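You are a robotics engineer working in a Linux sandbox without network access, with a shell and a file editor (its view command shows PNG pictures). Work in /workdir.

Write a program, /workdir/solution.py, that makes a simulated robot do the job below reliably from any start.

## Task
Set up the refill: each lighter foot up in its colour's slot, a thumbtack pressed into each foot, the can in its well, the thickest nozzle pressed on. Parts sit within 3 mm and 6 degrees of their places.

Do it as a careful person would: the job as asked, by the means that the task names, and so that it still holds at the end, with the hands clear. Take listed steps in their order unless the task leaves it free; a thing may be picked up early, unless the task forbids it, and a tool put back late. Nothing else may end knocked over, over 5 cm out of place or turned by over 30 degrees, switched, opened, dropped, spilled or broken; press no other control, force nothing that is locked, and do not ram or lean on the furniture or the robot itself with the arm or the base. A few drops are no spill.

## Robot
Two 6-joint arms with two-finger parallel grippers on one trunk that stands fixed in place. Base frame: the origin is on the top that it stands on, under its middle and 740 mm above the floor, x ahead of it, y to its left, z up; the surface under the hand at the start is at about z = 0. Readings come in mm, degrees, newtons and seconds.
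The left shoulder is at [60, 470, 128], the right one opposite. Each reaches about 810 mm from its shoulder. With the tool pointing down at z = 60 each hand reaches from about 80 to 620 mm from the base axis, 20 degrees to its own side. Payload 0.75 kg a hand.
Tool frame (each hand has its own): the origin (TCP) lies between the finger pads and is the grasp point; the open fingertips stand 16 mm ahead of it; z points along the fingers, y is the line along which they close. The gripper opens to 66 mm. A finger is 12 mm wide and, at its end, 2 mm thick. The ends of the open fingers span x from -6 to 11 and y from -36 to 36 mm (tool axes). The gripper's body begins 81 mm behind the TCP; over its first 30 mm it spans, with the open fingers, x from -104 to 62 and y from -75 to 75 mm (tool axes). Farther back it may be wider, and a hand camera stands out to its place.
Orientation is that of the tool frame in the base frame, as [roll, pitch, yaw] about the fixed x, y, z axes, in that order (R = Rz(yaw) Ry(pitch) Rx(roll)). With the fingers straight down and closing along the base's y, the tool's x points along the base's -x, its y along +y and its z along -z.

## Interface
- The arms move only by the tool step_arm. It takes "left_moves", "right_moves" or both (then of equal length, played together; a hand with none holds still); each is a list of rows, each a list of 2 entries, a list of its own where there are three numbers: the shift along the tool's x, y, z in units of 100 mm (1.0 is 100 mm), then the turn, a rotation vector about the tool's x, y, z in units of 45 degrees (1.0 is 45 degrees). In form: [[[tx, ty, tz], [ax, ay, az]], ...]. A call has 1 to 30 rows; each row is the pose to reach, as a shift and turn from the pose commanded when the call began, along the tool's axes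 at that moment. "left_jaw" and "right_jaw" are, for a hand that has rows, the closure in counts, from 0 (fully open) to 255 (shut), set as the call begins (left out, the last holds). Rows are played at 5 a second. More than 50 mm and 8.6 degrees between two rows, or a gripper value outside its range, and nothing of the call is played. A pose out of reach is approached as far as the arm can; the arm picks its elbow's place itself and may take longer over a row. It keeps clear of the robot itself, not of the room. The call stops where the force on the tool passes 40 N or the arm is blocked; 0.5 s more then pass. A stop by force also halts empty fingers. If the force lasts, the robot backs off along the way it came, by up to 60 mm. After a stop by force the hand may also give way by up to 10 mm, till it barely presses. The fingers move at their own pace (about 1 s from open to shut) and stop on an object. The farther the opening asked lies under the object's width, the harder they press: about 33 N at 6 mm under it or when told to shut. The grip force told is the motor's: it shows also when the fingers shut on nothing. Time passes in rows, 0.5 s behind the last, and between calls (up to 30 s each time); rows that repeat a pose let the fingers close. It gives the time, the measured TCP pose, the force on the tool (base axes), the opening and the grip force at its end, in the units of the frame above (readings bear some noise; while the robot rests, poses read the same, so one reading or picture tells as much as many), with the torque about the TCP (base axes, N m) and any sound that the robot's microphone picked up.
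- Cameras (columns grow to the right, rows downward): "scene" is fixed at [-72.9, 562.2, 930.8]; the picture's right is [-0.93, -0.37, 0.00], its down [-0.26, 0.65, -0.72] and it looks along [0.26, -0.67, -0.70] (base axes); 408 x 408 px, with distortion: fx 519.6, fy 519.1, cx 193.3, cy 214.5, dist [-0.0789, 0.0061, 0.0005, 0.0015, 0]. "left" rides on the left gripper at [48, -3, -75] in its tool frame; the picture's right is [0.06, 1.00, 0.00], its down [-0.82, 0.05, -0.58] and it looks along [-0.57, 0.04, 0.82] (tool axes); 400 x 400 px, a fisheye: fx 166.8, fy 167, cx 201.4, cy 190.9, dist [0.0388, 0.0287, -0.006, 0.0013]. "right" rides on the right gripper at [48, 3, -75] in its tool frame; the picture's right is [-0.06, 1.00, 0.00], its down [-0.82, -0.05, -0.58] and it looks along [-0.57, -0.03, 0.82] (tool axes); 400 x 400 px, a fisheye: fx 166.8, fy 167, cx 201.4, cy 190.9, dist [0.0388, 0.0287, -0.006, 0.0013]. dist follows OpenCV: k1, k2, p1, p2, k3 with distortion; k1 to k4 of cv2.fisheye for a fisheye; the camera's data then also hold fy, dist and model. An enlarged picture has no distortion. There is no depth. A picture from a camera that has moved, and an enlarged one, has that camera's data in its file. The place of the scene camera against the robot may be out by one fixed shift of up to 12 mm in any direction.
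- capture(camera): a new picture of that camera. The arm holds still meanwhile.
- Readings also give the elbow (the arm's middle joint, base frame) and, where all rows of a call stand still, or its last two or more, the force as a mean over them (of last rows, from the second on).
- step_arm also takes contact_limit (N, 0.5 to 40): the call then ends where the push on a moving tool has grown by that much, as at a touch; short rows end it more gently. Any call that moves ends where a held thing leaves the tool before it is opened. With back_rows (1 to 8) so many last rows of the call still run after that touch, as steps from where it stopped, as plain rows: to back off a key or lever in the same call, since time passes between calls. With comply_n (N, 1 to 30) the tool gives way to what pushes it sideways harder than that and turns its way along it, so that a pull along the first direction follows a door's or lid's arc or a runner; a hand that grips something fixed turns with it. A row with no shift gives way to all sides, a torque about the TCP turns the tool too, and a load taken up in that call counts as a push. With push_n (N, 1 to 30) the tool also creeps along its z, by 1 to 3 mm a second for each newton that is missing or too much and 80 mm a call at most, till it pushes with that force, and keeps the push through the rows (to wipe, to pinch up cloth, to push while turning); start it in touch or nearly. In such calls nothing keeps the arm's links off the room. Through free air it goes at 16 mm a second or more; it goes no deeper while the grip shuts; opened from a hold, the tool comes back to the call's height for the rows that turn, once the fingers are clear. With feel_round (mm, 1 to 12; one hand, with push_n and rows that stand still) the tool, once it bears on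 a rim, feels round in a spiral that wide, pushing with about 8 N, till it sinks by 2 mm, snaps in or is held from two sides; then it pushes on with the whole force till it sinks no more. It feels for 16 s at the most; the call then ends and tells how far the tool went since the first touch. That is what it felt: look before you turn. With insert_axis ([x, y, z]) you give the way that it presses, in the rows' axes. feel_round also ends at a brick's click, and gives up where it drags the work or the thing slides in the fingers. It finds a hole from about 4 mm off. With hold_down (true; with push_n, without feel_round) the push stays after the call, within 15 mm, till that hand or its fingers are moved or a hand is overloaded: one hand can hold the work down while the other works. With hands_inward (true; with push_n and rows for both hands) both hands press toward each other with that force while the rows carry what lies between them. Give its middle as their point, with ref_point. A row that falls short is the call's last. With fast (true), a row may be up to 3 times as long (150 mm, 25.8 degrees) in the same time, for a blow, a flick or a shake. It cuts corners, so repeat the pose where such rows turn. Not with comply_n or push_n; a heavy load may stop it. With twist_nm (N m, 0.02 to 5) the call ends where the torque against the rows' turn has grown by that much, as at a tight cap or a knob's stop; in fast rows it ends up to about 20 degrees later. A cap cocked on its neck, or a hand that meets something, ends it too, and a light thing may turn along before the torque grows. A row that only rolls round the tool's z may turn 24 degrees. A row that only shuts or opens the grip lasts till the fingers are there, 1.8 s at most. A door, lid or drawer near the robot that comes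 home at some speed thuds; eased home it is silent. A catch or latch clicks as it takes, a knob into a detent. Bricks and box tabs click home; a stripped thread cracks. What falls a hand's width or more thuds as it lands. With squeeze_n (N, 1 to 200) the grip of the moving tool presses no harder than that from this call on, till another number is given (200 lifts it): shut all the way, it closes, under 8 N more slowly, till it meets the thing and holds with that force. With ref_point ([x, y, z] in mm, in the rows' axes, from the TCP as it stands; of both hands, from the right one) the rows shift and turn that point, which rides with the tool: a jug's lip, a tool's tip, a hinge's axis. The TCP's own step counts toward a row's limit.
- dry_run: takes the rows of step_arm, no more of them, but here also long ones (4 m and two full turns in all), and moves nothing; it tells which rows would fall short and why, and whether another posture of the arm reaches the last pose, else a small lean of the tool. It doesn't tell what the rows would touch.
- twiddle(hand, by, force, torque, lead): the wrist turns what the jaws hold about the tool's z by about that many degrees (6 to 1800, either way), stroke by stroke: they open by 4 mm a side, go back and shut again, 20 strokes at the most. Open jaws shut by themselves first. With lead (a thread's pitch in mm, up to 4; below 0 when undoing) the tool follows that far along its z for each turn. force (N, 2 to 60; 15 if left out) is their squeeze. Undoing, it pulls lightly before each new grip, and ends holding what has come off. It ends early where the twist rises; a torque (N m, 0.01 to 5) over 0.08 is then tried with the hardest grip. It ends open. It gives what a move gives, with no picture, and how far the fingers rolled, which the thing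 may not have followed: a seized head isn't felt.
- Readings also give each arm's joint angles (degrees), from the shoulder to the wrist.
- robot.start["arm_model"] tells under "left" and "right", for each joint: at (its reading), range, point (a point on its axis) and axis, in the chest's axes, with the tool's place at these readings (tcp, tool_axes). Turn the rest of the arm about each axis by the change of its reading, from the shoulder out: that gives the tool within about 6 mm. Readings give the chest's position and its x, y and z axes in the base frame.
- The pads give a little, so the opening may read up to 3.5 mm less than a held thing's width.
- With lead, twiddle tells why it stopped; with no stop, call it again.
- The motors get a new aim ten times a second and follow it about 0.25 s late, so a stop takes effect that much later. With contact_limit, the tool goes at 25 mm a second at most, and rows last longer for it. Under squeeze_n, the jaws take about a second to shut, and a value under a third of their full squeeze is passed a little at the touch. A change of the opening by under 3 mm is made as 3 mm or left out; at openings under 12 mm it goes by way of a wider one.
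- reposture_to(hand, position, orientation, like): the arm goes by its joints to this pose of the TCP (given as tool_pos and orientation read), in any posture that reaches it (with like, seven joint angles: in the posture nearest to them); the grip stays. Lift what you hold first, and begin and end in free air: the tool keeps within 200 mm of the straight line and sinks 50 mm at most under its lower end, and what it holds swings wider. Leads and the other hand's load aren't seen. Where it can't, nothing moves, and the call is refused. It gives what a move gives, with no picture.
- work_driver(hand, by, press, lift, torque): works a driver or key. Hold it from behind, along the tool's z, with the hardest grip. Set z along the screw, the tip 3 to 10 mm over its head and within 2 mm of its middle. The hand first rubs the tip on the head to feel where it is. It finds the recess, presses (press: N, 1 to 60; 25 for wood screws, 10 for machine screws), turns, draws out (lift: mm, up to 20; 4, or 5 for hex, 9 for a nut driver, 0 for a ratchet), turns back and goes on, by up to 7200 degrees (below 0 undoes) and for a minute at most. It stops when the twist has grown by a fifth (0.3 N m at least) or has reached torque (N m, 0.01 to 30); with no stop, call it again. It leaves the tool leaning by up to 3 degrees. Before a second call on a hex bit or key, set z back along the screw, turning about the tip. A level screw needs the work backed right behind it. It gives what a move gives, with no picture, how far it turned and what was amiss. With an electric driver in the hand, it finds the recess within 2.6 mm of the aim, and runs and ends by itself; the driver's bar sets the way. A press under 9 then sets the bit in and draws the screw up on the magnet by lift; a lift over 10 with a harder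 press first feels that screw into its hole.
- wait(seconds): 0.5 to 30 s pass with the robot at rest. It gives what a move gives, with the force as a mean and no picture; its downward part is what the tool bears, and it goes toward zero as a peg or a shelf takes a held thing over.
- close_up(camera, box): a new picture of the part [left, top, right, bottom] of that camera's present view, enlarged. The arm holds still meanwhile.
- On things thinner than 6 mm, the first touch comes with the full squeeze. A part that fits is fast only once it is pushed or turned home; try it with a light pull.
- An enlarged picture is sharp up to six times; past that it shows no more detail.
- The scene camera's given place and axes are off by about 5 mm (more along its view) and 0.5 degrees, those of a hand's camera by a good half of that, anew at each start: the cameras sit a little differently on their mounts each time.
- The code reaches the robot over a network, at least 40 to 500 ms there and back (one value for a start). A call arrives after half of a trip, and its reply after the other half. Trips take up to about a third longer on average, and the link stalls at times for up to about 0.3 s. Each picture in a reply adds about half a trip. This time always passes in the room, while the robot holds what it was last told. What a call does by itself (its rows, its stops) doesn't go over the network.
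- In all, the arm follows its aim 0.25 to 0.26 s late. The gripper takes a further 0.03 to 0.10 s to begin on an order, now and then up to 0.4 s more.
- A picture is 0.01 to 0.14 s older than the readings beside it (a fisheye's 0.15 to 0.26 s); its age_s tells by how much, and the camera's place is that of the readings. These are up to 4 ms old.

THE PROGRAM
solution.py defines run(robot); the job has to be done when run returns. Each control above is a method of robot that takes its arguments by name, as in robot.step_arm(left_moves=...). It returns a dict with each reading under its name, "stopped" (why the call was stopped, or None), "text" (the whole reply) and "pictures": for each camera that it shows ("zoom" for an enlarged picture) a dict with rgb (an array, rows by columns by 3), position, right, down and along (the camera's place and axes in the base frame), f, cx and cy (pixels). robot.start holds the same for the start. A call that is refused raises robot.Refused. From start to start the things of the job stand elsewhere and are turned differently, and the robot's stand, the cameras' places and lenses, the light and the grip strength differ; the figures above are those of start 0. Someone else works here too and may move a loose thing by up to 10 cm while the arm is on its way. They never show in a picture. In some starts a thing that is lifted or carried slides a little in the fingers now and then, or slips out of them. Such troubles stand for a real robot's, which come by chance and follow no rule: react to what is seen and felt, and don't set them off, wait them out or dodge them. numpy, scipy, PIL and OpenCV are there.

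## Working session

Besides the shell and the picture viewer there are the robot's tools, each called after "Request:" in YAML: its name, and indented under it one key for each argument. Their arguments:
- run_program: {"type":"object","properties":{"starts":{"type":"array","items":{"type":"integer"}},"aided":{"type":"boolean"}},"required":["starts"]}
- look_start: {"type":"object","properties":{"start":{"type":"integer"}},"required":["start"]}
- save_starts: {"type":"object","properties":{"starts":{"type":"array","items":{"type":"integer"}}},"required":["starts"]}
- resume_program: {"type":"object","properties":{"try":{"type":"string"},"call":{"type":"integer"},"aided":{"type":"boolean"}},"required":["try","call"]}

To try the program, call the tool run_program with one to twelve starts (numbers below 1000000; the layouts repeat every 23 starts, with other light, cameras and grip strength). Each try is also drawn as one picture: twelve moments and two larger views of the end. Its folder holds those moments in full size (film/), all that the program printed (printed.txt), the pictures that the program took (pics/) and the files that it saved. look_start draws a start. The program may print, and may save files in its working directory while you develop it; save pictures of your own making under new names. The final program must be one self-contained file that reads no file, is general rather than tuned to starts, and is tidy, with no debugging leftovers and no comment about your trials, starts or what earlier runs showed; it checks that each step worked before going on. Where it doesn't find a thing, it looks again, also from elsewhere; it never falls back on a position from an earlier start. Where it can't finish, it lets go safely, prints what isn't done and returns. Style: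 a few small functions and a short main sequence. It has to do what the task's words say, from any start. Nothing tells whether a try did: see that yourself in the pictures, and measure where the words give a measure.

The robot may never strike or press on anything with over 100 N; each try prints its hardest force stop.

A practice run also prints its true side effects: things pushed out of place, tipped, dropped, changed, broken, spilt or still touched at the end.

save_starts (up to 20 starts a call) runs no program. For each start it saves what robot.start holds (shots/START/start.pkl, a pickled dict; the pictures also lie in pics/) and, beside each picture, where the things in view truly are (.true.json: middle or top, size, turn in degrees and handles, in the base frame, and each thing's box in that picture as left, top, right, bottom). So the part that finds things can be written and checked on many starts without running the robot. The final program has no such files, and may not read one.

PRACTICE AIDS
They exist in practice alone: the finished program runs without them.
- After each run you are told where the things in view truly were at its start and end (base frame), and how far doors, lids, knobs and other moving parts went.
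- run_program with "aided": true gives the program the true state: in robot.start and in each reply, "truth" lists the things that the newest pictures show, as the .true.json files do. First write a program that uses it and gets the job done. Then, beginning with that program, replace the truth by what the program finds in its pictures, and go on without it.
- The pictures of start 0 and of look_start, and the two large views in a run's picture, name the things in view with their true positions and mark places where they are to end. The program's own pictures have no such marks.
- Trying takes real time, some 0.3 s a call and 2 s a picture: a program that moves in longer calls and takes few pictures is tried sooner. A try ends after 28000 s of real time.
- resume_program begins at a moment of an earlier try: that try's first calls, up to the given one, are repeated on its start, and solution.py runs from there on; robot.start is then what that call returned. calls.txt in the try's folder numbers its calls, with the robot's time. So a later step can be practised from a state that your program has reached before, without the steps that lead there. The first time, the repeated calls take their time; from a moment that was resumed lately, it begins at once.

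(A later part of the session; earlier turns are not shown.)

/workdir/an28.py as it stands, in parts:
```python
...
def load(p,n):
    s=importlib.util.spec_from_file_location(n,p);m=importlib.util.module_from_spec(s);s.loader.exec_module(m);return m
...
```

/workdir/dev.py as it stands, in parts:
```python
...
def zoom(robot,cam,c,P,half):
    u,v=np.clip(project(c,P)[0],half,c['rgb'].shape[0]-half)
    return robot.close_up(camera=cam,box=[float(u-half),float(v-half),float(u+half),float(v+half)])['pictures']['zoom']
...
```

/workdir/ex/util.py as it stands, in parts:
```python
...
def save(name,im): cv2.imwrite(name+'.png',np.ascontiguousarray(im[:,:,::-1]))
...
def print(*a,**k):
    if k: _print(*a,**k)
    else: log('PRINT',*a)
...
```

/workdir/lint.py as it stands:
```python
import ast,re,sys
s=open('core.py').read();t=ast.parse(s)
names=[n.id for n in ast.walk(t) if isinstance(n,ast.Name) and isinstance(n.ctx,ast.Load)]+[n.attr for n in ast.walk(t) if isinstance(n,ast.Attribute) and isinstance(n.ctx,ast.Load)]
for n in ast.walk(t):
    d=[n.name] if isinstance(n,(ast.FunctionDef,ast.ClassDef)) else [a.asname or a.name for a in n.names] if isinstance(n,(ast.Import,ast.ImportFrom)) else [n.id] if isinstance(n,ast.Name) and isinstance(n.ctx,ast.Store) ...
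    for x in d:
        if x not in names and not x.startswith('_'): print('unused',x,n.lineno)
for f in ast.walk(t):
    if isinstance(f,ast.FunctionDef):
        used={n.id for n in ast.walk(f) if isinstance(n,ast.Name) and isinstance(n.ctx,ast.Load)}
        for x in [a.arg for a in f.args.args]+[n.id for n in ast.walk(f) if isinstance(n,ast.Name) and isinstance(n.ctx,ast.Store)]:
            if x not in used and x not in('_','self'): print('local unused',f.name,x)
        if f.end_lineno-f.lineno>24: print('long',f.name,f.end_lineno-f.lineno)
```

Request:
run_program:
  starts: [117,118,119,121,122,123,125,126,137,139,143,170]

```text
start 117: the program ran to its end; ended at 2386 s after 1453 calls; force stops 0; side effects: none; picture: runs/064_start117/film.png
truly, at the start (base frame, mm): empty lighter middle [216.0, -394.0, 7.0], turned 11.0 degrees; empty lighter middle [305.0, -427.0, 7.0], turned 20.0 degrees; empty lighter middle [419.0, -375.0, 7.0], turned -32.0 degrees; small gas can middle [435.0, -221.0, 70.0], turned 153.0 degrees; thumbtack middle [170.0, -65.0, 4.0], turned -38.0 degrees; thumbtack middle [155.0, -120.0, 4.0], turned -23.0 degrees; thick adapter nozzle middle [202.0, -160.0, 6.0], turned 63.0 degrees; burner tube middle [335.0, 295.0, 104.0], turned -90.0 degrees; wind shield middle [335.0, 295.0, 109.0], turned -90.0 degrees; scrap tray middle [265.0, 455.0, 9.0], turned -90.0 degrees; bench burner middle [335.0, 295.0, 38.0], turned -90.0 degrees; burner leaflet middle [614.0, 325.0, 133.0], turned -90.0 degrees; sooty jet middle [295.0, 165.0, 21.0], turned -90.0 degrees; new jet middle [255.0, 165.0, 21.0], turned -90.0 degrees; refill leaflet middle [606.0, -186.0, 133.0], turned -87.0 degrees
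truly, at the end (base frame, mm): empty lighter middle [361.0, -125.0, 47.0], turned 91.0 degrees; empty lighter middle [361.0, -175.0, 47.0], turned 91.0 degrees; empty lighter middle [361.0, -75.0, 47.0], turned 90.0 degrees; small gas can middle [355.0, -239.0, 76.0], turned 155.0 degrees; thumbtack middle [361.0, -175.0, 89.0], turned 136.0 degrees; thumbtack middle [361.0, -75.0, 89.0], turned -163.0 degrees; thumbtack middle [361.0, -125.0, 89.0], turned 162.0 degrees; thick adapter nozzle middle [355.0, -239.0, 146.0], turned 70.0 degrees; burner tube middle [335.0, 295.0, 104.0], turned -90.0 degrees; wind shield middle [335.0, 295.0, 109.0], turned -90.0 degrees; scrap tray middle [265.0, 455.0, 9.0], turned -90.0 degrees; bench burner middle [335.0, 295.0, 38.0], turned -90.0 degrees; burner leaflet middle [614.0, 325.0, 133.0], turned -90.0 degrees; middling adapter nozzle middle [245.0, -190.0, 20.0], turned -90.0 degrees; sooty jet middle [295.0, 165.0, 21.0], turned -90.0 degrees; new jet middle [255.0, 165.0, 21.0], turned -90.0 degrees
The refill is set up.

start 118: the program ran to its end; ended at 2849 s after 1534 calls; force stops 0; side effects: none; picture: runs/064_start118/film.png
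truly, at the start (base frame, mm): empty lighter middle [183.0, -277.0, 7.0], turned 42.0 degrees; empty lighter middle [314.0, -400.0, 7.0], turned -10.0 degrees; empty lighter middle [389.0, -363.0, 7.0], turned -26.0 degrees; small gas can middle [230.0, 38.0, 70.0], turned 99.0 degrees; thumbtack middle [442.0, -55.0, 4.0], turned -22.0 degrees; thumbtack middle [222.0, 138.0, 4.0], turned 35.0 degrees; thumbtack middle [300.0, -29.0, 4.0], turned 163.0 degrees; burner tube middle [335.0, 295.0, 104.0], turned -90.0 degrees; wind shield middle [335.0, 295.0, 109.0], turned -90.0 degrees; scrap tray middle [265.0, 455.0, 9.0], turned -90.0 degrees; middling adapter nozzle middle [245.0, -190.0, 20.0], turned -90.0 degrees; bench burner middle [335.0, 295.0, 38.0], turned -90.0 degrees; burner leaflet middle [614.0, 325.0, 133.0], turned -90.0 degrees; refill leaflet middle [601.0, -163.0, 133.0], turned -96.0 degrees; sooty jet middle [295.0, 165.0, 21.0], turned -90.0 degrees; new jet middle [255.0, 165.0, 21.0], turned -90.0 degrees
truly, at the end (base frame, mm): empty lighter middle [361.0, -125.0, 47.0], turned 91.0 degrees; empty lighter middle [361.0, -175.0, 47.0], turned 91.0 degrees; empty lighter middle [361.0, -74.0, 47.0], turned 90.0 degrees; small gas can middle [355.0, -240.0, 76.0], turned 99.0 degrees; thumbtack middle [361.0, -175.0, 89.0], turned 168.0 degrees; thumbtack middle [361.0, -74.0, 89.0], turned -165.0 degrees; thumbtack middle [361.0, -125.0, 89.0], turned -162.0 degrees; thick adapter nozzle middle [355.0, -240.0, 146.0], turned -39.0 degrees; burner tube middle [335.0, 295.0, 104.0], turned -90.0 degrees; wind shield middle [335.0, 295.0, 109.0], turned -90.0 degrees; scrap tray middle [265.0, 455.0, 9.0], turned -90.0 degrees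; bench burner middle [335.0, 295.0, 38.0], turned -90.0 degrees; burner leaflet middle [614.0, 325.0, 133.0], turned -90.0 degrees; middling adapter nozzle middle [245.0, -190.0, 20.0], turned -90.0 degrees; sooty jet middle [295.0, 165.0, 21.0], turned -90.0 degrees; new jet middle [255.0, 165.0, 21.0], turned -90.0 degrees
Trouble: the green thumbtack on the purple lighter isn't as it was.
The refill is set up.

start 119: the program ran to its end; ended at 3422 s after 1656 calls; force stops 0; side effects: none; picture: runs/064_start119/film.png
truly, at the start (base frame, mm): empty lighter middle [193.0, -343.0, 7.0], turned -25.0 degrees; empty lighter middle [269.0, -424.0, 7.0], turned -1.0 degrees; empty lighter middle [357.0, -397.0, 7.0], turned -2.0 degrees; small gas can middle [279.0, -23.0, 70.0], turned -4.0 degrees; thumbtack middle [169.0, -27.0, 4.0], turned -147.0 degrees; thumbtack middle [312.0, 39.0, 4.0], turned 29.0 degrees; burner tube middle [335.0, 295.0, 104.0], turned -90.0 degrees; wind shield middle [335.0, 295.0, 109.0], turned -90.0 degrees; scrap tray middle [265.0, 455.0, 9.0], turned -90.0 degrees; bench burner middle [335.0, 295.0, 38.0], turned -90.0 degrees; burner leaflet middle [614.0, 325.0, 133.0], turned -90.0 degrees; sooty jet middle [295.0, 165.0, 21.0], turned -90.0 degrees; new jet middle [255.0, 165.0, 21.0], turned -90.0 degrees; refill leaflet middle [587.0, -188.0, 133.0], turned -81.0 degrees
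truly, at the end (base frame, mm): empty lighter middle [361.0, -125.0, 47.0], turned 92.0 degrees; empty lighter middle [361.0, -175.0, 47.0], turned 92.0 degrees; empty lighter middle [361.0, -75.0, 47.0], turned 91.0 degrees; small gas can middle [355.0, -240.0, 76.0], turned -1.0 degrees; thumbtack middle [361.0, -175.0, 89.0], turned 164.0 degrees; thumbtack middle [361.0, -125.0, 89.0], turned -157.0 degrees; thumbtack middle [361.0, -75.0, 89.0], turned -139.0 degrees; thick adapter nozzle middle [355.0, -240.0, 146.0], turned -179.0 degrees; burner tube middle [335.0, 295.0, 104.0], turned -90.0 degrees; wind shield middle [335.0, 295.0, 109.0], turned -90.0 degrees; scrap tray middle [265.0, 455.0, 9.0], turned -90.0 degrees; bench burner middle [335.0, 295.0, 38.0], turned -90.0 degrees; burner leaflet middle [614.0, 325.0, 133.0], turned -90.0 degrees; sooty jet middle [295.0, 165.0, 21.0], turned -90.0 degrees; refill leaflet middle [587.0, -188.0, 133.0], turned -81.0 degrees; new jet middle [255.0, 165.0, 21.0], turned -90.0 degrees
The refill is set up.

start 121: the program ran to its end; ended at 2726 s after 1588 calls; force stops 0; side effects: none; picture: runs/064_start121/film.png
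truly, at the start (base frame, mm): empty lighter middle [215.0, -393.0, 7.0], turned 9.0 degrees; empty lighter middle [431.0, -322.0, 7.0], turned -2.0 degrees; empty lighter middle [346.0, -437.0, 7.0], turned 24.0 degrees; small gas can middle [89.0, -34.0, 70.0], turned -150.0 degrees; thumbtack middle [413.0, 14.0, 4.0], turned -20.0 degrees; thumbtack middle [456.0, -115.0, 4.0], turned 86.0 degrees; thumbtack middle [345.0, -242.0, 11.0], turned -28.0 degrees; burner tube middle [335.0, 295.0, 104.0], turned -90.0 degrees; wind shield middle [335.0, 295.0, 109.0], turned -90.0 degrees; scrap tray middle [265.0, 455.0, 9.0], turned -90.0 degrees; bench burner middle [335.0, 295.0, 38.0], turned -90.0 degrees; burner leaflet middle [614.0, 325.0, 133.0], turned -90.0 degrees; refill leaflet middle [594.0, -241.0, 133.0], turned -90.0 degrees; thin adapter nozzle middle [245.0, -270.0, 20.0], turned -90.0 degrees; light switch rocker middle [736.0, -500.0, 453.0], turned to 7.0 degrees (shut -7.0, open 7.0); middling adapter nozzle middle [245.0, -190.0, 20.0], turned -90.0 degrees
truly, at the end (base frame, mm): empty lighter middle [361.0, -126.0, 47.0], turned 91.0 degrees; empty lighter middle [361.0, -175.0, 47.0], turned 90.0 degrees; empty lighter middle [361.0, -75.0, 47.0], turned 92.0 degrees; small gas can middle [355.0, -239.0, 76.0], turned -148.0 degrees; thumbtack middle [361.0, -175.0, 89.0], turned -160.0 degrees; thumbtack middle [361.0, -125.0, 89.0], turned -164.0 degrees; thumbtack middle [361.0, -75.0, 89.0], turned 108.0 degrees; thick adapter nozzle middle [355.0, -239.0, 146.0], turned -8.0 degrees; burner tube middle [335.0, 295.0, 104.0], turned -90.0 degrees; wind shield middle [335.0, 295.0, 109.0], turned -90.0 degrees; scrap tray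 middle [265.0, 455.0, 9.0], turned -90.0 degrees; bench burner middle [335.0, 295.0, 38.0], turned -90.0 degrees; burner leaflet middle [614.0, 325.0, 133.0], turned -90.0 degrees; refill leaflet middle [594.0, -241.0, 133.0], turned -90.0 degrees; sooty jet middle [295.0, 165.0, 21.0], turned -90.0 degrees; new jet middle [255.0, 165.0, 21.0], turned -90.0 degrees
truly, parts that move: light switch rocker turns from -7 (shut) to 7 (open) degrees: 7 at the start, 7 to 7 on the way, 7 at the end
Trouble: the right hand has lost its hold.
Trouble: the green thumbtack on the red lighter isn't in the hand.
The refill is set up.

start 122: the program ran to its end; ended at 2662 s after 1545 calls; force stops 0; side effects: none; picture: runs/064_start122/film.png
truly, at the start (base frame, mm): empty lighter middle [144.0, -311.0, 7.0], turned 7.0 degrees; empty lighter middle [284.0, -353.0, 7.0], turned -28.0 degrees; empty lighter middle [380.0, -365.0, 7.0], turned -11.0 degrees; small gas can middle [411.0, -127.0, 70.0], turned 45.0 degrees; thumbtack middle [151.0, -111.0, 4.0], turned -80.0 degrees; thumbtack middle [205.0, -366.0, 4.0], turned 37.0 degrees; thumbtack middle [293.0, -116.0, 4.0], turned -167.0 degrees; thick adapter nozzle middle [177.0, -200.0, 6.0], turned 50.0 degrees; burner tube middle [335.0, 295.0, 104.0], turned -90.0 degrees; wind shield middle [335.0, 295.0, 109.0], turned -90.0 degrees; scrap tray middle [265.0, 455.0, 9.0], turned -90.0 degrees; bench burner middle [335.0, 295.0, 38.0], turned -90.0 degrees; burner leaflet middle [614.0, 325.0, 133.0], turned -90.0 degrees; sooty jet middle [295.0, 165.0, 21.0], turned -90.0 degrees; new jet middle [255.0, 165.0, 21.0], turned -90.0 degrees
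truly, at the end (base frame, mm): empty lighter middle [361.0, -125.0, 47.0], turned 90.0 degrees; empty lighter middle [361.0, -175.0, 47.0], turned 90.0 degrees; empty lighter middle [361.0, -75.0, 47.0], turned 91.0 degrees; small gas can middle [355.0, -239.0, 76.0], turned -44.0 degrees; thumbtack middle [361.0, -175.0, 89.0], turned 164.0 degrees; thumbtack middle [362.0, -125.0, 90.0], turned -163.0 degrees; thumbtack middle [361.0, -75.0, 89.0], turned -160.0 degrees; thick adapter nozzle middle [355.0, -239.0, 146.0], turned 49.0 degrees; burner tube middle [335.0, 295.0, 104.0], turned -90.0 degrees; wind shield middle [335.0, 295.0, 109.0], turned -90.0 degrees; scrap tray middle [265.0, 455.0, 9.0], turned -90.0 degrees; bench burner middle [335.0, 295.0, 38.0], turned -90.0 degrees; burner leaflet middle [614.0, 325.0, 133.0], turned -90.0 degrees; sooty jet middle [295.0, 165.0, 21.0], turned -90.0 degrees; new jet middle [255.0, 165.0, 21.0], turned -90.0 degrees
Trouble: the green thumbtack on the red lighter doesn't sit well in the hand.
The refill is set up.

start 123: the program ran to its end; ended at 2623 s after 1519 calls; force stops 0; side effects: none; picture: runs/064_start123/film.png
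truly, at the start (base frame, mm): empty lighter middle [168.0, -326.0, 7.0], turned 16.0 degrees; empty lighter middle [256.0, -386.0, 7.0], turned -24.0 degrees; empty lighter middle [370.0, -418.0, 7.0], turned -21.0 degrees; small gas can middle [357.0, 91.0, 70.0], turned -80.0 degrees; thumbtack middle [282.0, 1.0, 4.0], turned 52.0 degrees; burner tube middle [335.0, 295.0, 104.0], turned -90.0 degrees; wind shield middle [335.0, 295.0, 109.0], turned -90.0 degrees; scrap tray middle [265.0, 455.0, 9.0], turned -90.0 degrees; bench burner middle [335.0, 295.0, 38.0], turned -90.0 degrees; burner leaflet middle [614.0, 325.0, 133.0], turned -90.0 degrees; refill leaflet middle [581.0, -310.0, 133.0], turned -92.0 degrees; new jet middle [255.0, 165.0, 21.0], turned -90.0 degrees; light switch rocker middle [736.0, -500.0, 453.0], turned to 7.0 degrees (shut -7.0, open 7.0); middling adapter nozzle middle [245.0, -190.0, 20.0], turned -90.0 degrees
truly, at the end (base frame, mm): empty lighter middle [361.0, -125.0, 47.0], turned 90.0 degrees; empty lighter middle [361.0, -175.0, 47.0], turned 91.0 degrees; empty lighter middle [361.0, -75.0, 47.0], turned 90.0 degrees; small gas can middle [355.0, -239.0, 76.0], turned -81.0 degrees; thumbtack middle [362.0, -175.0, 89.0], turned -160.0 degrees; thumbtack middle [361.0, -75.0, 90.0], turned -42.0 degrees; thumbtack middle [361.0, -125.0, 89.0], turned -162.0 degrees; thick adapter nozzle middle [355.0, -239.0, 146.0], turned 99.0 degrees; burner tube middle [335.0, 295.0, 104.0], turned -90.0 degrees; wind shield middle [335.0, 295.0, 109.0], turned -90.0 degrees; scrap tray middle [265.0, 455.0, 9.0], turned -90.0 degrees; bench burner middle [335.0, 295.0, 38.0], turned -90.0 degrees; burner leaflet middle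 [614.0, 325.0, 133.0], turned -90.0 degrees; refill leaflet middle [581.0, -310.0, 133.0], turned -92.0 degrees; middling adapter nozzle middle [245.0, -190.0, 20.0], turned -90.0 degrees; sooty jet middle [295.0, 165.0, 21.0], turned -90.0 degrees
truly, parts that move: light switch rocker turns from -7 (shut) to 7 (open) degrees: 7 at the start, 7 to 7 on the way, 7 at the end
Trouble: the green thumbtack on the yellow lighter isn't as it was.
The refill is set up.

start 125: the program ran to its end; ended at 2643 s after 1422 calls; force stops 1, the hardest at 40 N; side effects: none; picture: runs/064_start125/film.png
truly, at the start (base frame, mm): empty lighter middle [158.0, -277.0, 7.0], turned 24.0 degrees; empty lighter middle [296.0, -405.0, 7.0], turned 7.0 degrees; empty lighter middle [375.0, -430.0, 7.0], turned 2.0 degrees; small gas can middle [279.0, 35.0, 70.0], turned 125.0 degrees; thumbtack middle [352.0, 60.0, 4.0], turned 93.0 degrees; thick adapter nozzle middle [160.0, -106.0, 6.0], turned 93.0 degrees; burner tube middle [335.0, 295.0, 104.0], turned -90.0 degrees; wind shield middle [335.0, 295.0, 109.0], turned -90.0 degrees; scrap tray middle [265.0, 455.0, 9.0], turned -90.0 degrees; bench burner middle [335.0, 295.0, 38.0], turned -90.0 degrees; burner leaflet middle [614.0, 325.0, 133.0], turned -90.0 degrees; refill leaflet middle [597.0, -138.0, 133.0], turned -88.0 degrees; sooty jet middle [295.0, 165.0, 21.0], turned -90.0 degrees; new jet middle [255.0, 165.0, 21.0], turned -90.0 degrees
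truly, at the end (base frame, mm): empty lighter middle [360.0, -125.0, 47.0], turned 90.0 degrees; empty lighter middle [361.0, -175.0, 47.0], turned 89.0 degrees; empty lighter middle [361.0, -75.0, 47.0], turned 90.0 degrees; small gas can middle [355.0, -240.0, 76.0], turned 169.0 degrees; thumbtack middle [361.0, -75.0, 89.0], turned 163.0 degrees; thumbtack middle [361.0, -175.0, 89.0], turned 135.0 degrees; thumbtack middle [361.0, -125.0, 89.0], turned -168.0 degrees; thick adapter nozzle middle [355.0, -240.0, 146.0], turned 105.0 degrees; burner tube middle [335.0, 295.0, 104.0], turned -90.0 degrees; wind shield middle [335.0, 295.0, 109.0], turned -90.0 degrees; scrap tray middle [265.0, 455.0, 9.0], turned -90.0 degrees; bench burner middle [335.0, 295.0, 38.0], turned -90.0 degrees; burner leaflet middle [614.0, 325.0, 133.0], turned -90.0 degrees; middling adapter nozzle middle [245.0, -190.0, 20.0], turned -90.0 degrees; sooty jet middle [295.0, 165.0, 21.0], turned -90.0 degrees; new jet middle [255.0, 165.0, 21.0], turned -90.0 degrees
The refill is set up.

start 126: the program ran to its end; ended at 2753 s after 1550 calls; force stops 0; side effects: none; picture: runs/064_start126/film.png
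truly, at the start (base frame, mm): empty lighter middle [125.0, -335.0, 7.0], turned 9.0 degrees; empty lighter middle [280.0, -411.0, 7.0], turned 25.0 degrees; empty lighter middle [364.0, -424.0, 7.0], turned 30.0 degrees; small gas can middle [422.0, -250.0, 70.0], turned 87.0 degrees; thumbtack middle [397.0, 30.0, 4.0], turned 157.0 degrees; thumbtack middle [243.0, 23.0, 4.0], turned -107.0 degrees; thick adapter nozzle middle [187.0, -280.0, 3.0], turned 56.0 degrees; burner tube middle [335.0, 295.0, 104.0], turned -90.0 degrees; wind shield middle [335.0, 295.0, 109.0], turned -90.0 degrees; scrap tray middle [265.0, 455.0, 9.0], turned -90.0 degrees; bench burner middle [335.0, 295.0, 38.0], turned -90.0 degrees; burner leaflet middle [614.0, 325.0, 133.0], turned -90.0 degrees; thin adapter nozzle middle [245.0, -270.0, 20.0], turned -90.0 degrees; sooty jet middle [295.0, 165.0, 21.0], turned -90.0 degrees; new jet middle [255.0, 165.0, 21.0], turned -90.0 degrees; light switch rocker middle [736.0, -500.0, 453.0], turned to 7.0 degrees (shut -7.0, open 7.0)
truly, at the end (base frame, mm): empty lighter middle [361.0, -125.0, 47.0], turned 90.0 degrees; empty lighter middle [361.0, -175.0, 47.0], turned 91.0 degrees; empty lighter middle [361.0, -75.0, 47.0], turned 92.0 degrees; small gas can middle [355.0, -239.0, 76.0], turned 86.0 degrees; thumbtack middle [361.0, -125.0, 89.0], turned 167.0 degrees; thumbtack middle [361.0, -75.0, 89.0], turned 164.0 degrees; thumbtack middle [361.0, -175.0, 89.0], turned -165.0 degrees; thick adapter nozzle middle [355.0, -239.0, 146.0], turned -97.0 degrees; burner tube middle [335.0, 295.0, 104.0], turned -90.0 degrees; wind shield middle [335.0, 295.0, 109.0], turned -90.0 degrees; scrap tray middle [265.0, 455.0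, 9.0], turned -90.0 degrees; bench burner middle [335.0, 295.0, 38.0], turned -90.0 degrees; burner leaflet middle [614.0, 325.0, 133.0], turned -90.0 degrees; sooty jet middle [295.0, 165.0, 21.0], turned -90.0 degrees; new jet middle [255.0, 165.0, 21.0], turned -90.0 degrees; refill leaflet middle [621.0, -158.0, 133.0], turned -91.0 degrees
truly, parts that move: light switch rocker turns from -7 (shut) to 7 (open) degrees: 7 at the start, 7 to 7 on the way, 7 at the end
Trouble: the green thumbtack on the purple lighter isn't as it was.
The refill is set up.

start 137: the program ran to its end; ended at 2972 s after 1636 calls; force stops 0; side effects: none; picture: runs/064_start137/film.png
truly, at the start (base frame, mm): empty lighter middle [168.0, -337.0, 7.0], turned 4.0 degrees; empty lighter middle [321.0, -383.0, 7.0], turned -12.0 degrees; empty lighter middle [383.0, -403.0, 7.0], turned 12.0 degrees; small gas can middle [260.0, 27.0, 70.0], turned -24.0 degrees; thumbtack middle [399.0, 77.0, 4.0], turned -95.0 degrees; burner tube middle [335.0, 295.0, 104.0], turned -90.0 degrees; wind shield middle [335.0, 295.0, 109.0], turned -90.0 degrees; scrap tray middle [265.0, 455.0, 9.0], turned -90.0 degrees; bench burner middle [335.0, 295.0, 38.0], turned -90.0 degrees; burner leaflet middle [614.0, 325.0, 133.0], turned -90.0 degrees; sooty jet middle [295.0, 165.0, 21.0], turned -90.0 degrees; new jet middle [255.0, 165.0, 21.0], turned -90.0 degrees; refill leaflet middle [584.0, -149.0, 133.0], turned -79.0 degrees
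truly, at the end (base frame, mm): empty lighter middle [361.0, -125.0, 47.0], turned 93.0 degrees; empty lighter middle [361.0, -175.0, 47.0], turned 92.0 degrees; empty lighter middle [361.0, -75.0, 47.0], turned 91.0 degrees; small gas can middle [356.0, -239.0, 76.0], turned -29.0 degrees; thumbtack middle [361.0, -175.0, 90.0], turned 136.0 degrees; thumbtack middle [361.0, -75.0, 89.0], turned 166.0 degrees; thumbtack middle [361.0, -125.0, 89.0], turned -164.0 degrees; thick adapter nozzle middle [356.0, -239.0, 146.0], turned -31.0 degrees; burner tube middle [335.0, 295.0, 104.0], turned -90.0 degrees; wind shield middle [335.0, 295.0, 109.0], turned -90.0 degrees; scrap tray middle [265.0, 455.0, 9.0], turned -90.0 degrees; bench burner middle [335.0, 295.0, 38.0], turned -90.0 degrees; burner leaflet middle [614.0, 325.0, 133.0], turned -90.0 degrees; sooty jet middle [295.0, 165.0, 21.0], turned -90.0 degrees; new jet middle [255.0, 165.0, 21.0], turned -90.0 degrees; refill leaflet middle [584.0, -149.0, 133.0], turned -79.0 degrees
truly, parts that move: light switch rocker turns from -7 (shut) to 7 (open) degrees: 7 at the start, 7 to 7 on the way, 7 at the end
The refill is set up.

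start 139: the program ran to its end; ended at 2510 s after 1383 calls; force stops 0; side effects: none; picture: runs/064_start139/film.png
truly, at the start (base frame, mm): empty lighter middle [199.0, -361.0, 7.0], turned -25.0 degrees; empty lighter middle [286.0, -357.0, 7.0], turned -6.0 degrees; empty lighter middle [422.0, -429.0, 7.0], turned -3.0 degrees; small gas can middle [424.0, -151.0, 70.0], turned -13.0 degrees; thumbtack middle [266.0, -7.0, 4.0], turned -141.0 degrees; thumbtack middle [213.0, -46.0, 4.0], turned -86.0 degrees; burner tube middle [335.0, 295.0, 104.0], turned -90.0 degrees; wind shield middle [335.0, 295.0, 109.0], turned -90.0 degrees; scrap tray middle [265.0, 455.0, 9.0], turned -90.0 degrees; bench burner middle [335.0, 295.0, 38.0], turned -90.0 degrees; burner leaflet middle [614.0, 325.0, 133.0], turned -90.0 degrees; middling adapter nozzle middle [245.0, -190.0, 20.0], turned -90.0 degrees; new jet middle [255.0, 165.0, 21.0], turned -90.0 degrees; light switch rocker middle [736.0, -500.0, 453.0], turned to 7.0 degrees (shut -7.0, open 7.0); refill leaflet middle [613.0, -228.0, 133.0], turned -87.0 degrees
truly, at the end (base frame, mm): empty lighter middle [361.0, -125.0, 47.0], turned 91.0 degrees; empty lighter middle [361.0, -175.0, 47.0], turned 90.0 degrees; empty lighter middle [362.0, -75.0, 47.0], turned 90.0 degrees; small gas can middle [356.0, -240.0, 76.0], turned -12.0 degrees; thumbtack middle [362.0, -75.0, 90.0], turned 166.0 degrees; thumbtack middle [362.0, -175.0, 90.0], turned 170.0 degrees; thumbtack middle [362.0, -125.0, 89.0], turned -131.0 degrees; thick adapter nozzle middle [356.0, -240.0, 146.0], turned 35.0 degrees; burner tube middle [335.0, 295.0, 104.0], turned -90.0 degrees; wind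 shield middle [335.0, 295.0, 109.0], turned -90.0 degrees; scrap tray middle [265.0, 455.0, 9.0], turned -90.0 degrees; bench burner middle [335.0, 295.0, 38.0], turned -90.0 degrees; burner leaflet middle [614.0, 325.0, 133.0], turned -90.0 degrees; refill leaflet middle [613.0, -228.0, 133.0], turned -87.0 degrees; sooty jet middle [295.0, 165.0, 21.0], turned -90.0 degrees; new jet middle [255.0, 165.0, 21.0], turned -90.0 degrees
truly, parts that move: light switch rocker turns from -7 (shut) to 7 (open) degrees: 7 at the start, 7 to 7 on the way, 7 at the end
The refill is set up.

start 143: the program ran to its end; ended at 2752 s after 1589 calls; force stops 0; side effects: none; picture: runs/064_start143/film.png
truly, at the start (base frame, mm): empty lighter middle [171.0, -347.0, 7.0], turned -2.0 degrees; empty lighter middle [305.0, -470.0, 7.0], turned 23.0 degrees; empty lighter middle [381.0, -383.0, 7.0], turned -25.0 degrees; small gas can middle [290.0, -332.0, 70.0], turned -120.0 degrees; thumbtack middle [336.0, -28.0, 4.0], turned 86.0 degrees; thumbtack middle [217.0, -521.0, 4.0], turned -155.0 degrees; thumbtack middle [194.0, -38.0, 4.0], turned -58.0 degrees; thick adapter nozzle middle [212.0, -227.0, 6.0], turned -112.0 degrees; burner tube middle [335.0, 245.0, 104.0], turned -90.0 degrees; wind shield middle [335.0, 245.0, 109.0], turned -90.0 degrees; refill leaflet middle [536.0, -328.0, 133.0], turned -91.0 degrees; scrap tray middle [265.0, 405.0, 9.0], turned -90.0 degrees; bench burner middle [335.0, 245.0, 38.0], turned -90.0 degrees; burner leaflet middle [614.0, 275.0, 133.0], turned -90.0 degrees
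truly, at the end (base frame, mm): empty lighter middle [361.0, -175.0, 47.0], turned 90.0 degrees; empty lighter middle [361.0, -225.0, 47.0], turned 91.0 degrees; empty lighter middle [361.0, -125.0, 47.0], turned 90.0 degrees; small gas can middle [355.0, -290.0, 76.0], turned -120.0 degrees; thumbtack middle [361.0, -175.0, 89.0], turned 167.0 degrees; thumbtack middle [361.0, -125.0, 89.0], turned 134.0 degrees; thumbtack middle [361.0, -225.0, 89.0], turned 164.0 degrees; thick adapter nozzle middle [355.0, -290.0, 146.0], turned -119.0 degrees; burner tube middle [335.0, 245.0, 104.0], turned -90.0 degrees; wind shield middle [335.0, 245.0, 109.0], turned -90.0 degrees; scrap tray middle [265.0, 405.0, 9.0], turned -90.0 degrees; refill leaflet middle [536.0, -328.0, 133.0], turned -91.0 degrees; bench burner middle [335.0, 245.0, 38.0], turned -90.0 degrees; burner leaflet middle [614.0, 275.0, 133.0], turned -90.0 degrees; sooty jet middle [295.0, 115.0, 21.0], turned -90.0 degrees
Trouble: the green thumbtack on the yellow lighter doesn't sit well in the hand.
The refill is set up.

start 170: the program ran to its end; ended at 4521 s after 2360 calls; force stops 0; side effects: none; picture: runs/064_start170/film.png
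truly, at the start (base frame, mm): empty lighter middle [81.0, -272.0, 7.0], turned 13.0 degrees; empty lighter middle [161.0, -356.0, 7.0], turned 2.0 degrees; empty lighter middle [249.0, -388.0, 7.0], turned -1.0 degrees; small gas can middle [125.0, -93.0, 70.0], turned -105.0 degrees; thumbtack middle [259.0, -9.0, 4.0], turned -161.0 degrees; thumbtack middle [263.0, -92.0, 4.0], turned 166.0 degrees; thumbtack middle [235.0, -210.0, 4.0], turned 63.0 degrees; thick adapter nozzle middle [307.0, -46.0, 7.0], turned -93.0 degrees; burner tube middle [285.0, 295.0, 104.0], turned -90.0 degrees; wind shield middle [285.0, 295.0, 109.0], turned -90.0 degrees; burner leaflet middle [564.0, 325.0, 133.0], turned -90.0 degrees; thin adapter nozzle middle [195.0, -270.0, 20.0], turned -90.0 degrees; refill leaflet middle [539.0, -194.0, 133.0], turned -89.0 degrees; bench burner middle [285.0, 295.0, 38.0], turned -90.0 degrees; scrap tray middle [215.0, 455.0, 9.0], turned -90.0 degrees; middling adapter nozzle middle [195.0, -190.0, 20.0], turned -90.0 degrees
truly, at the end (base frame, mm): empty lighter middle [311.0, -125.0, 47.0], turned 90.0 degrees; empty lighter middle [311.0, -175.0, 47.0], turned 91.0 degrees; empty lighter middle [311.0, -76.0, 47.0], turned 89.0 degrees; small gas can middle [305.0, -240.0, 76.0], turned -105.0 degrees; thumbtack middle [311.0, -125.0, 90.0], turned 166.0 degrees; thumbtack middle [311.0, -75.0, 89.0], turned -41.0 degrees; thumbtack middle [311.0, -175.0, 90.0], turned -165.0 degrees; thick adapter nozzle middle [305.0, -240.0, 146.0], turned 179.0 degrees; burner tube middle [285.0, 295.0, 104.0], turned -90.0 degrees; wind shield middle [285.0, 295.0, 109.0], turned -90.0 degrees; burner leaflet middle [564.0, 325.0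, 133.0], turned -90.0 degrees; bench burner middle [285.0, 295.0, 38.0], turned -90.0 degrees; scrap tray middle [215.0, 455.0, 9.0], turned -90.0 degrees; thin adapter nozzle middle [195.0, -270.0, 20.0], turned -90.0 degrees; refill leaflet middle [539.0, -194.0, 133.0], turned -89.0 degrees; middling adapter nozzle middle [195.0, -190.0, 20.0], turned -90.0 degrees
truly, parts that move: light switch rocker turns from -7 (shut) to 7 (open) degrees: 7 at the start, 7 to 7 on the way, 7 at the end
Trouble: the green thumbtack on the red lighter is nowhere to be seen.
Trouble: the green thumbtack on the red lighter isn't in its place.
Trouble: the right hand has lost its hold.
Trouble: the green thumbtack on the red lighter isn't in its place.
The refill is set up.
```

```bash
cd /workdir && cmp core.py solution.py && cmp solution.py runs/064_start170/solution.py && echo same; for d in runs/064_*; do echo "$d: $(tr '\n' '|' < $d/printed.txt)"; done; ls runs/064_start170/film; python -c "
from PIL import Image
print(Image.open('runs/064_start170/film.png').size)"
```

```text
same
runs/064_start117: The refill is set up.|
runs/064_start118: Trouble: the green thumbtack on the purple lighter isn't as it was.|The refill is set up.|
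runs/064_start119: The refill is set up.|
runs/064_start121: Trouble: the right hand has lost its hold.|Trouble: the green thumbtack on the red lighter isn't in the hand.|The refill is set up.|
runs/064_start122: Trouble: the green thumbtack on the red lighter doesn't sit well in the hand.|The refill is set up.|
runs/064_start123: Trouble: the green thumbtack on the yellow lighter isn't as it was.|The refill is set up.|
runs/064_start125: The refill is set up.|
runs/064_start126: Trouble: the green thumbtack on the purple lighter isn't as it was.|The refill is set up.|
runs/064_start137: The refill is set up.|
runs/064_start139: The refill is set up.|
runs/064_start143: Trouble: the green thumbtack on the yellow lighter doesn't sit well in the hand.|The refill is set up.|
runs/064_start170: Trouble: the green thumbtack on the red lighter is nowhere to be seen.|Trouble: the green thumbtack on the red lighter isn't in its place.|Trouble: the right hand has lost its hold.|Trouble: the green thumbtack on the red lighter isn't in its place.|The refill is set up.|
00_0s.png
01_79s.png
02_226s.png
03_448s.png
04_768s.png
05_1053s.png
06_1604s.png
07_2193s.png
08_2700s.png
09_3153s.png
10_3881s.png
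11_4521s.png
(1280, 1000)
```

View /workdir/runs/064_start170/film.png

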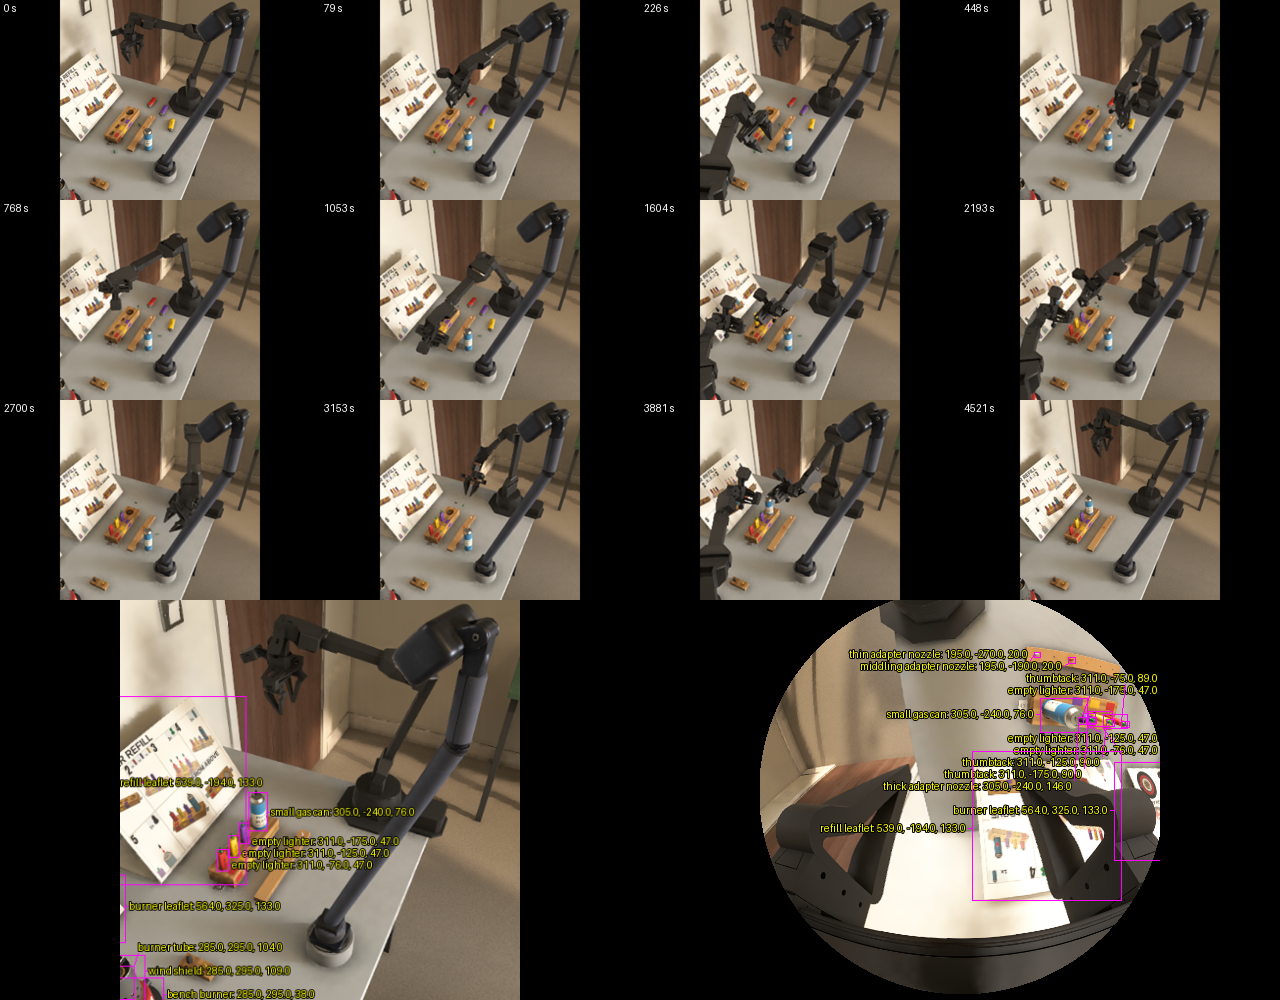

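```bash
cd /workdir && cat > an55.py <<'EOF'
import json,glob,os,sys,numpy as np
from PIL import Image,ImageDraw
runs=sorted(glob.glob('runs/064_start*'));S=130
sheet=Image.new('RGB',(8*S+50,len(runs)*S))
for r,run in enumerate(runs):
    fs=sorted(glob.glob(run+'/pics/*zoom.json'),key=lambda p:int(os.path.basename(p).split('_')[0]))
    J=[(f,json.load(open(f))) for f in fs]
    # last 3+1+... : triples for lighters (right,left,right), pairs for the rest
    tail=J[-19:];pick=[0,3,6,10,12,14,16,18]
    for c,i in enumerate(pick):
        f=tail[i][0].replace('.json','.png');sheet.paste(Image.open(f).convert('RGB').resize((S,S),Image.LANCZOS),(50+c*S,r*S))
    ImageDraw.Draw(sheet).text((5,r*S+S//2),run[-3:])
sheet.crop((0,0,sheet.width,6*S)).save('tmp/a.png');sheet.crop((0,6*S,sheet.width,12*S)).save('tmp/b.png')
EOF
python an55.py; python lint.py; awk 'length>120' solution.py; grep -nE "open\(|pickle|truth|import os|print\(" solution.py
```

```text
unused run 1777
1757:            print(f"Trouble: {trouble}.")
1785:    print(f"Not done: the {', the '.join(undone)}." if undone else "The refill is set up.")
```

View /workdir/tmp/a.png

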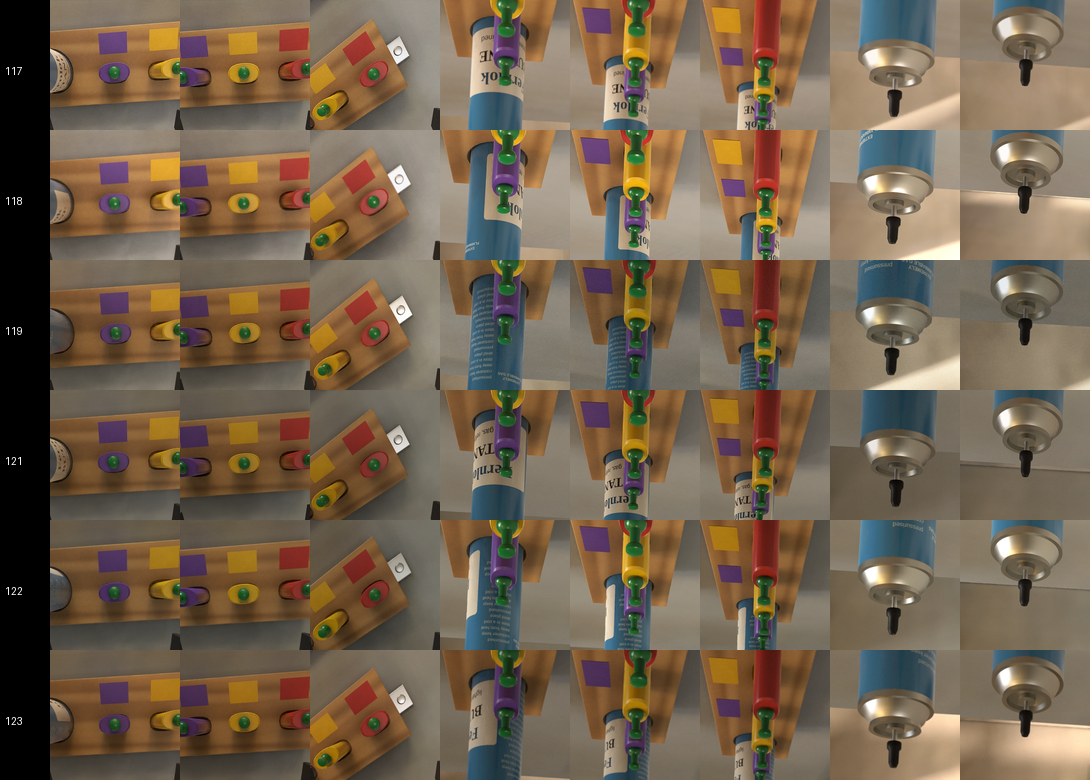

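View /workdir/tmp/b.png

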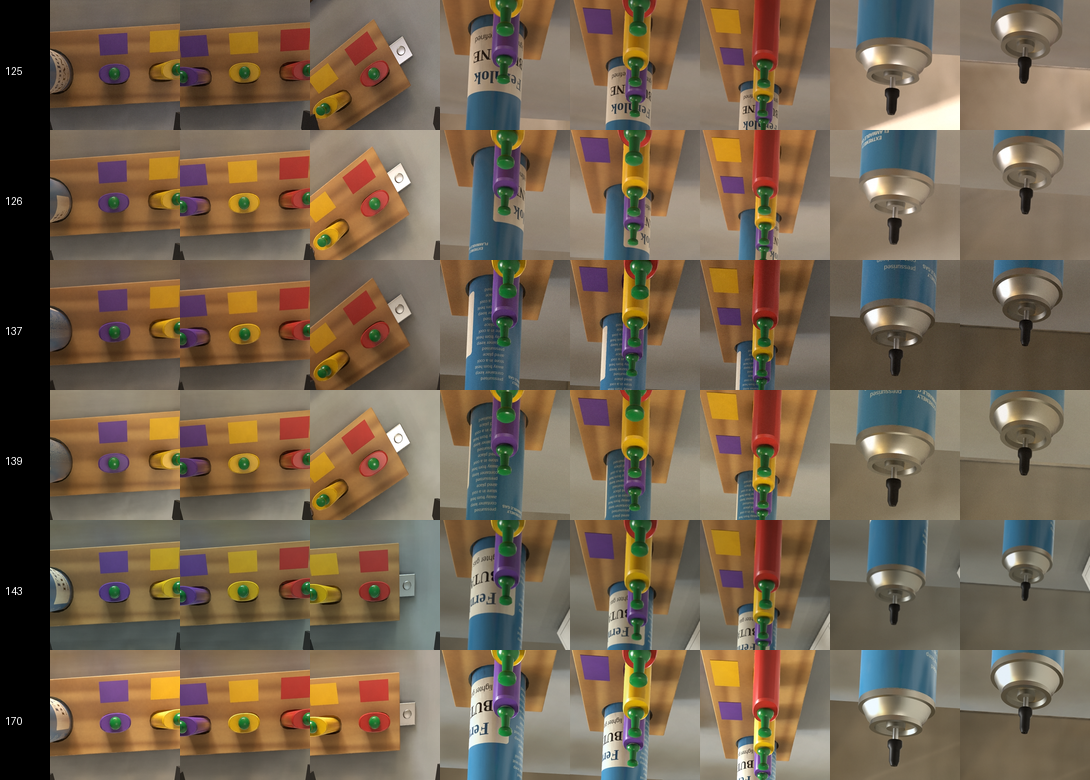

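```bash
cd /workdir && cat > an56.py <<'EOF'
# which place the left camera watched, in time order (1-3 slots, C can/nozzle), for each try of a run
import json,glob,os,sys,itertools,numpy as np
for run in sorted(glob.glob('runs/064_start*')):
    lay=int(run.split('start')[1])%23;o=np.array([355-50*(lay in(9,13)),-165-50*(lay in(5,17,20)),0]);seq=[]
    cu=[l.split() for l in open(run+'/calls.txt') if l[0].isdigit() and l.split()[3]=='close_up']
    fs=sorted(glob.glob(run+'/pics/*zoom.json'),key=lambda p:int(os.path.basename(p).split('_')[0]))
    for c,f in zip(cu,fs):
        j=json.load(open(f));p=np.array(j['position'])-o;a=np.array(j['along'])
        if a[1]<-0.75 and abs(p[0])<25 and float(c[1])>350:
            y=p[1]+a[1]/-a[2]*(p[2]-90)
            seq.append(('C' if p[2]>197 else str(1+int(np.argmin(np.abs(p[1]-np.array([191,243,291]))))),float(c[1])))
    print(run[-3:],len(cu)==len(fs),' '.join('%s@%d'%(k,list(g)[0][1]) for k,g in itertools.groupby(seq,key=lambda s:s[0])))
EOF
python an56.py
```

```text
117 True 1@401 2@663 3@833 1@1128 2@1416 3@1686 C@1871 1@2219 2@2247 3@2274 1@2287 2@2316 3@2342 C@2354
118 True 1@837 2@1083 3@1265 1@1456 2@1671 3@1973 1@2191 C@2382 1@2674 2@2704 3@2733 1@2747 2@2776 3@2804 1@2817 C@2827
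119 True 1@557 2@840 3@1060 1@1357 2@1575 3@1926 C@2155 1@2195 C@2288 1@3231 2@3263 3@3295 1@3310 2@3342 3@3372 1@3386 C@3398
121 True 1@679 2@944 3@1123 1@1334 2@1565 3@1876 C@2193 1@2565 2@2593 3@2619 1@2631 2@2658 3@2684 C@2696
122 True 1@556 2@804 3@1025 1@1251 2@1517 3@1733 C@2163 1@2179 C@2267 1@2494 2@2522 3@2550 1@2563 2@2591 3@2618 1@2630 C@2640
123 True 1@753 2@982 3@1177 1@1450 2@1641 3@1920 1@2100 C@2306 1@2457 2@2485 3@2512 1@2525 2@2553 3@2579 1@2591 C@2601
125 True 1@454 2@644 3@851 1@1048 2@1321 3@1646 C@1870 1@1913 C@1990 1@2483 2@2510 3@2536 1@2548 2@2575 3@2600 1@2612 C@2621
126 True 1@394 2@643 3@830 1@1369 2@1664 3@1928 C@2129 1@2169 C@2236 1@2588 2@2616 3@2643 1@2656 2@2683 3@2709 1@2721 C@2731
137 True 1@486 2@738 3@916 1@1105 2@1459 3@1652 C@1836 1@2810 2@2837 3@2864 1@2877 2@2903 3@2929 C@2941
139 True 1@402 2@667 3@863 1@1136 2@1409 3@1700 1@1924 C@2103 1@2343 2@2371 3@2398 1@2411 2@2439 3@2465 1@2478 C@2488
143 True 1@487 2@742 3@924 1@1210 2@1406 3@1963 C@2287 1@2584 2@2617 3@2644 1@2656 2@2688 3@2715 C@2727
170 True 1@1220 2@1579 3@1846 1@2058 2@2271 3@2434 1@3440 C@3495 1@3565 C@3754 1@4349 2@4379 3@4407 1@4421 2@4451 3@4479 1@4492 C@4503/workdir/an56.py:10: RuntimeWarning: divide by zero encountered in scalar divide
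  y=p[1]+a[1]/-a[2]*(p[2]-90)
```

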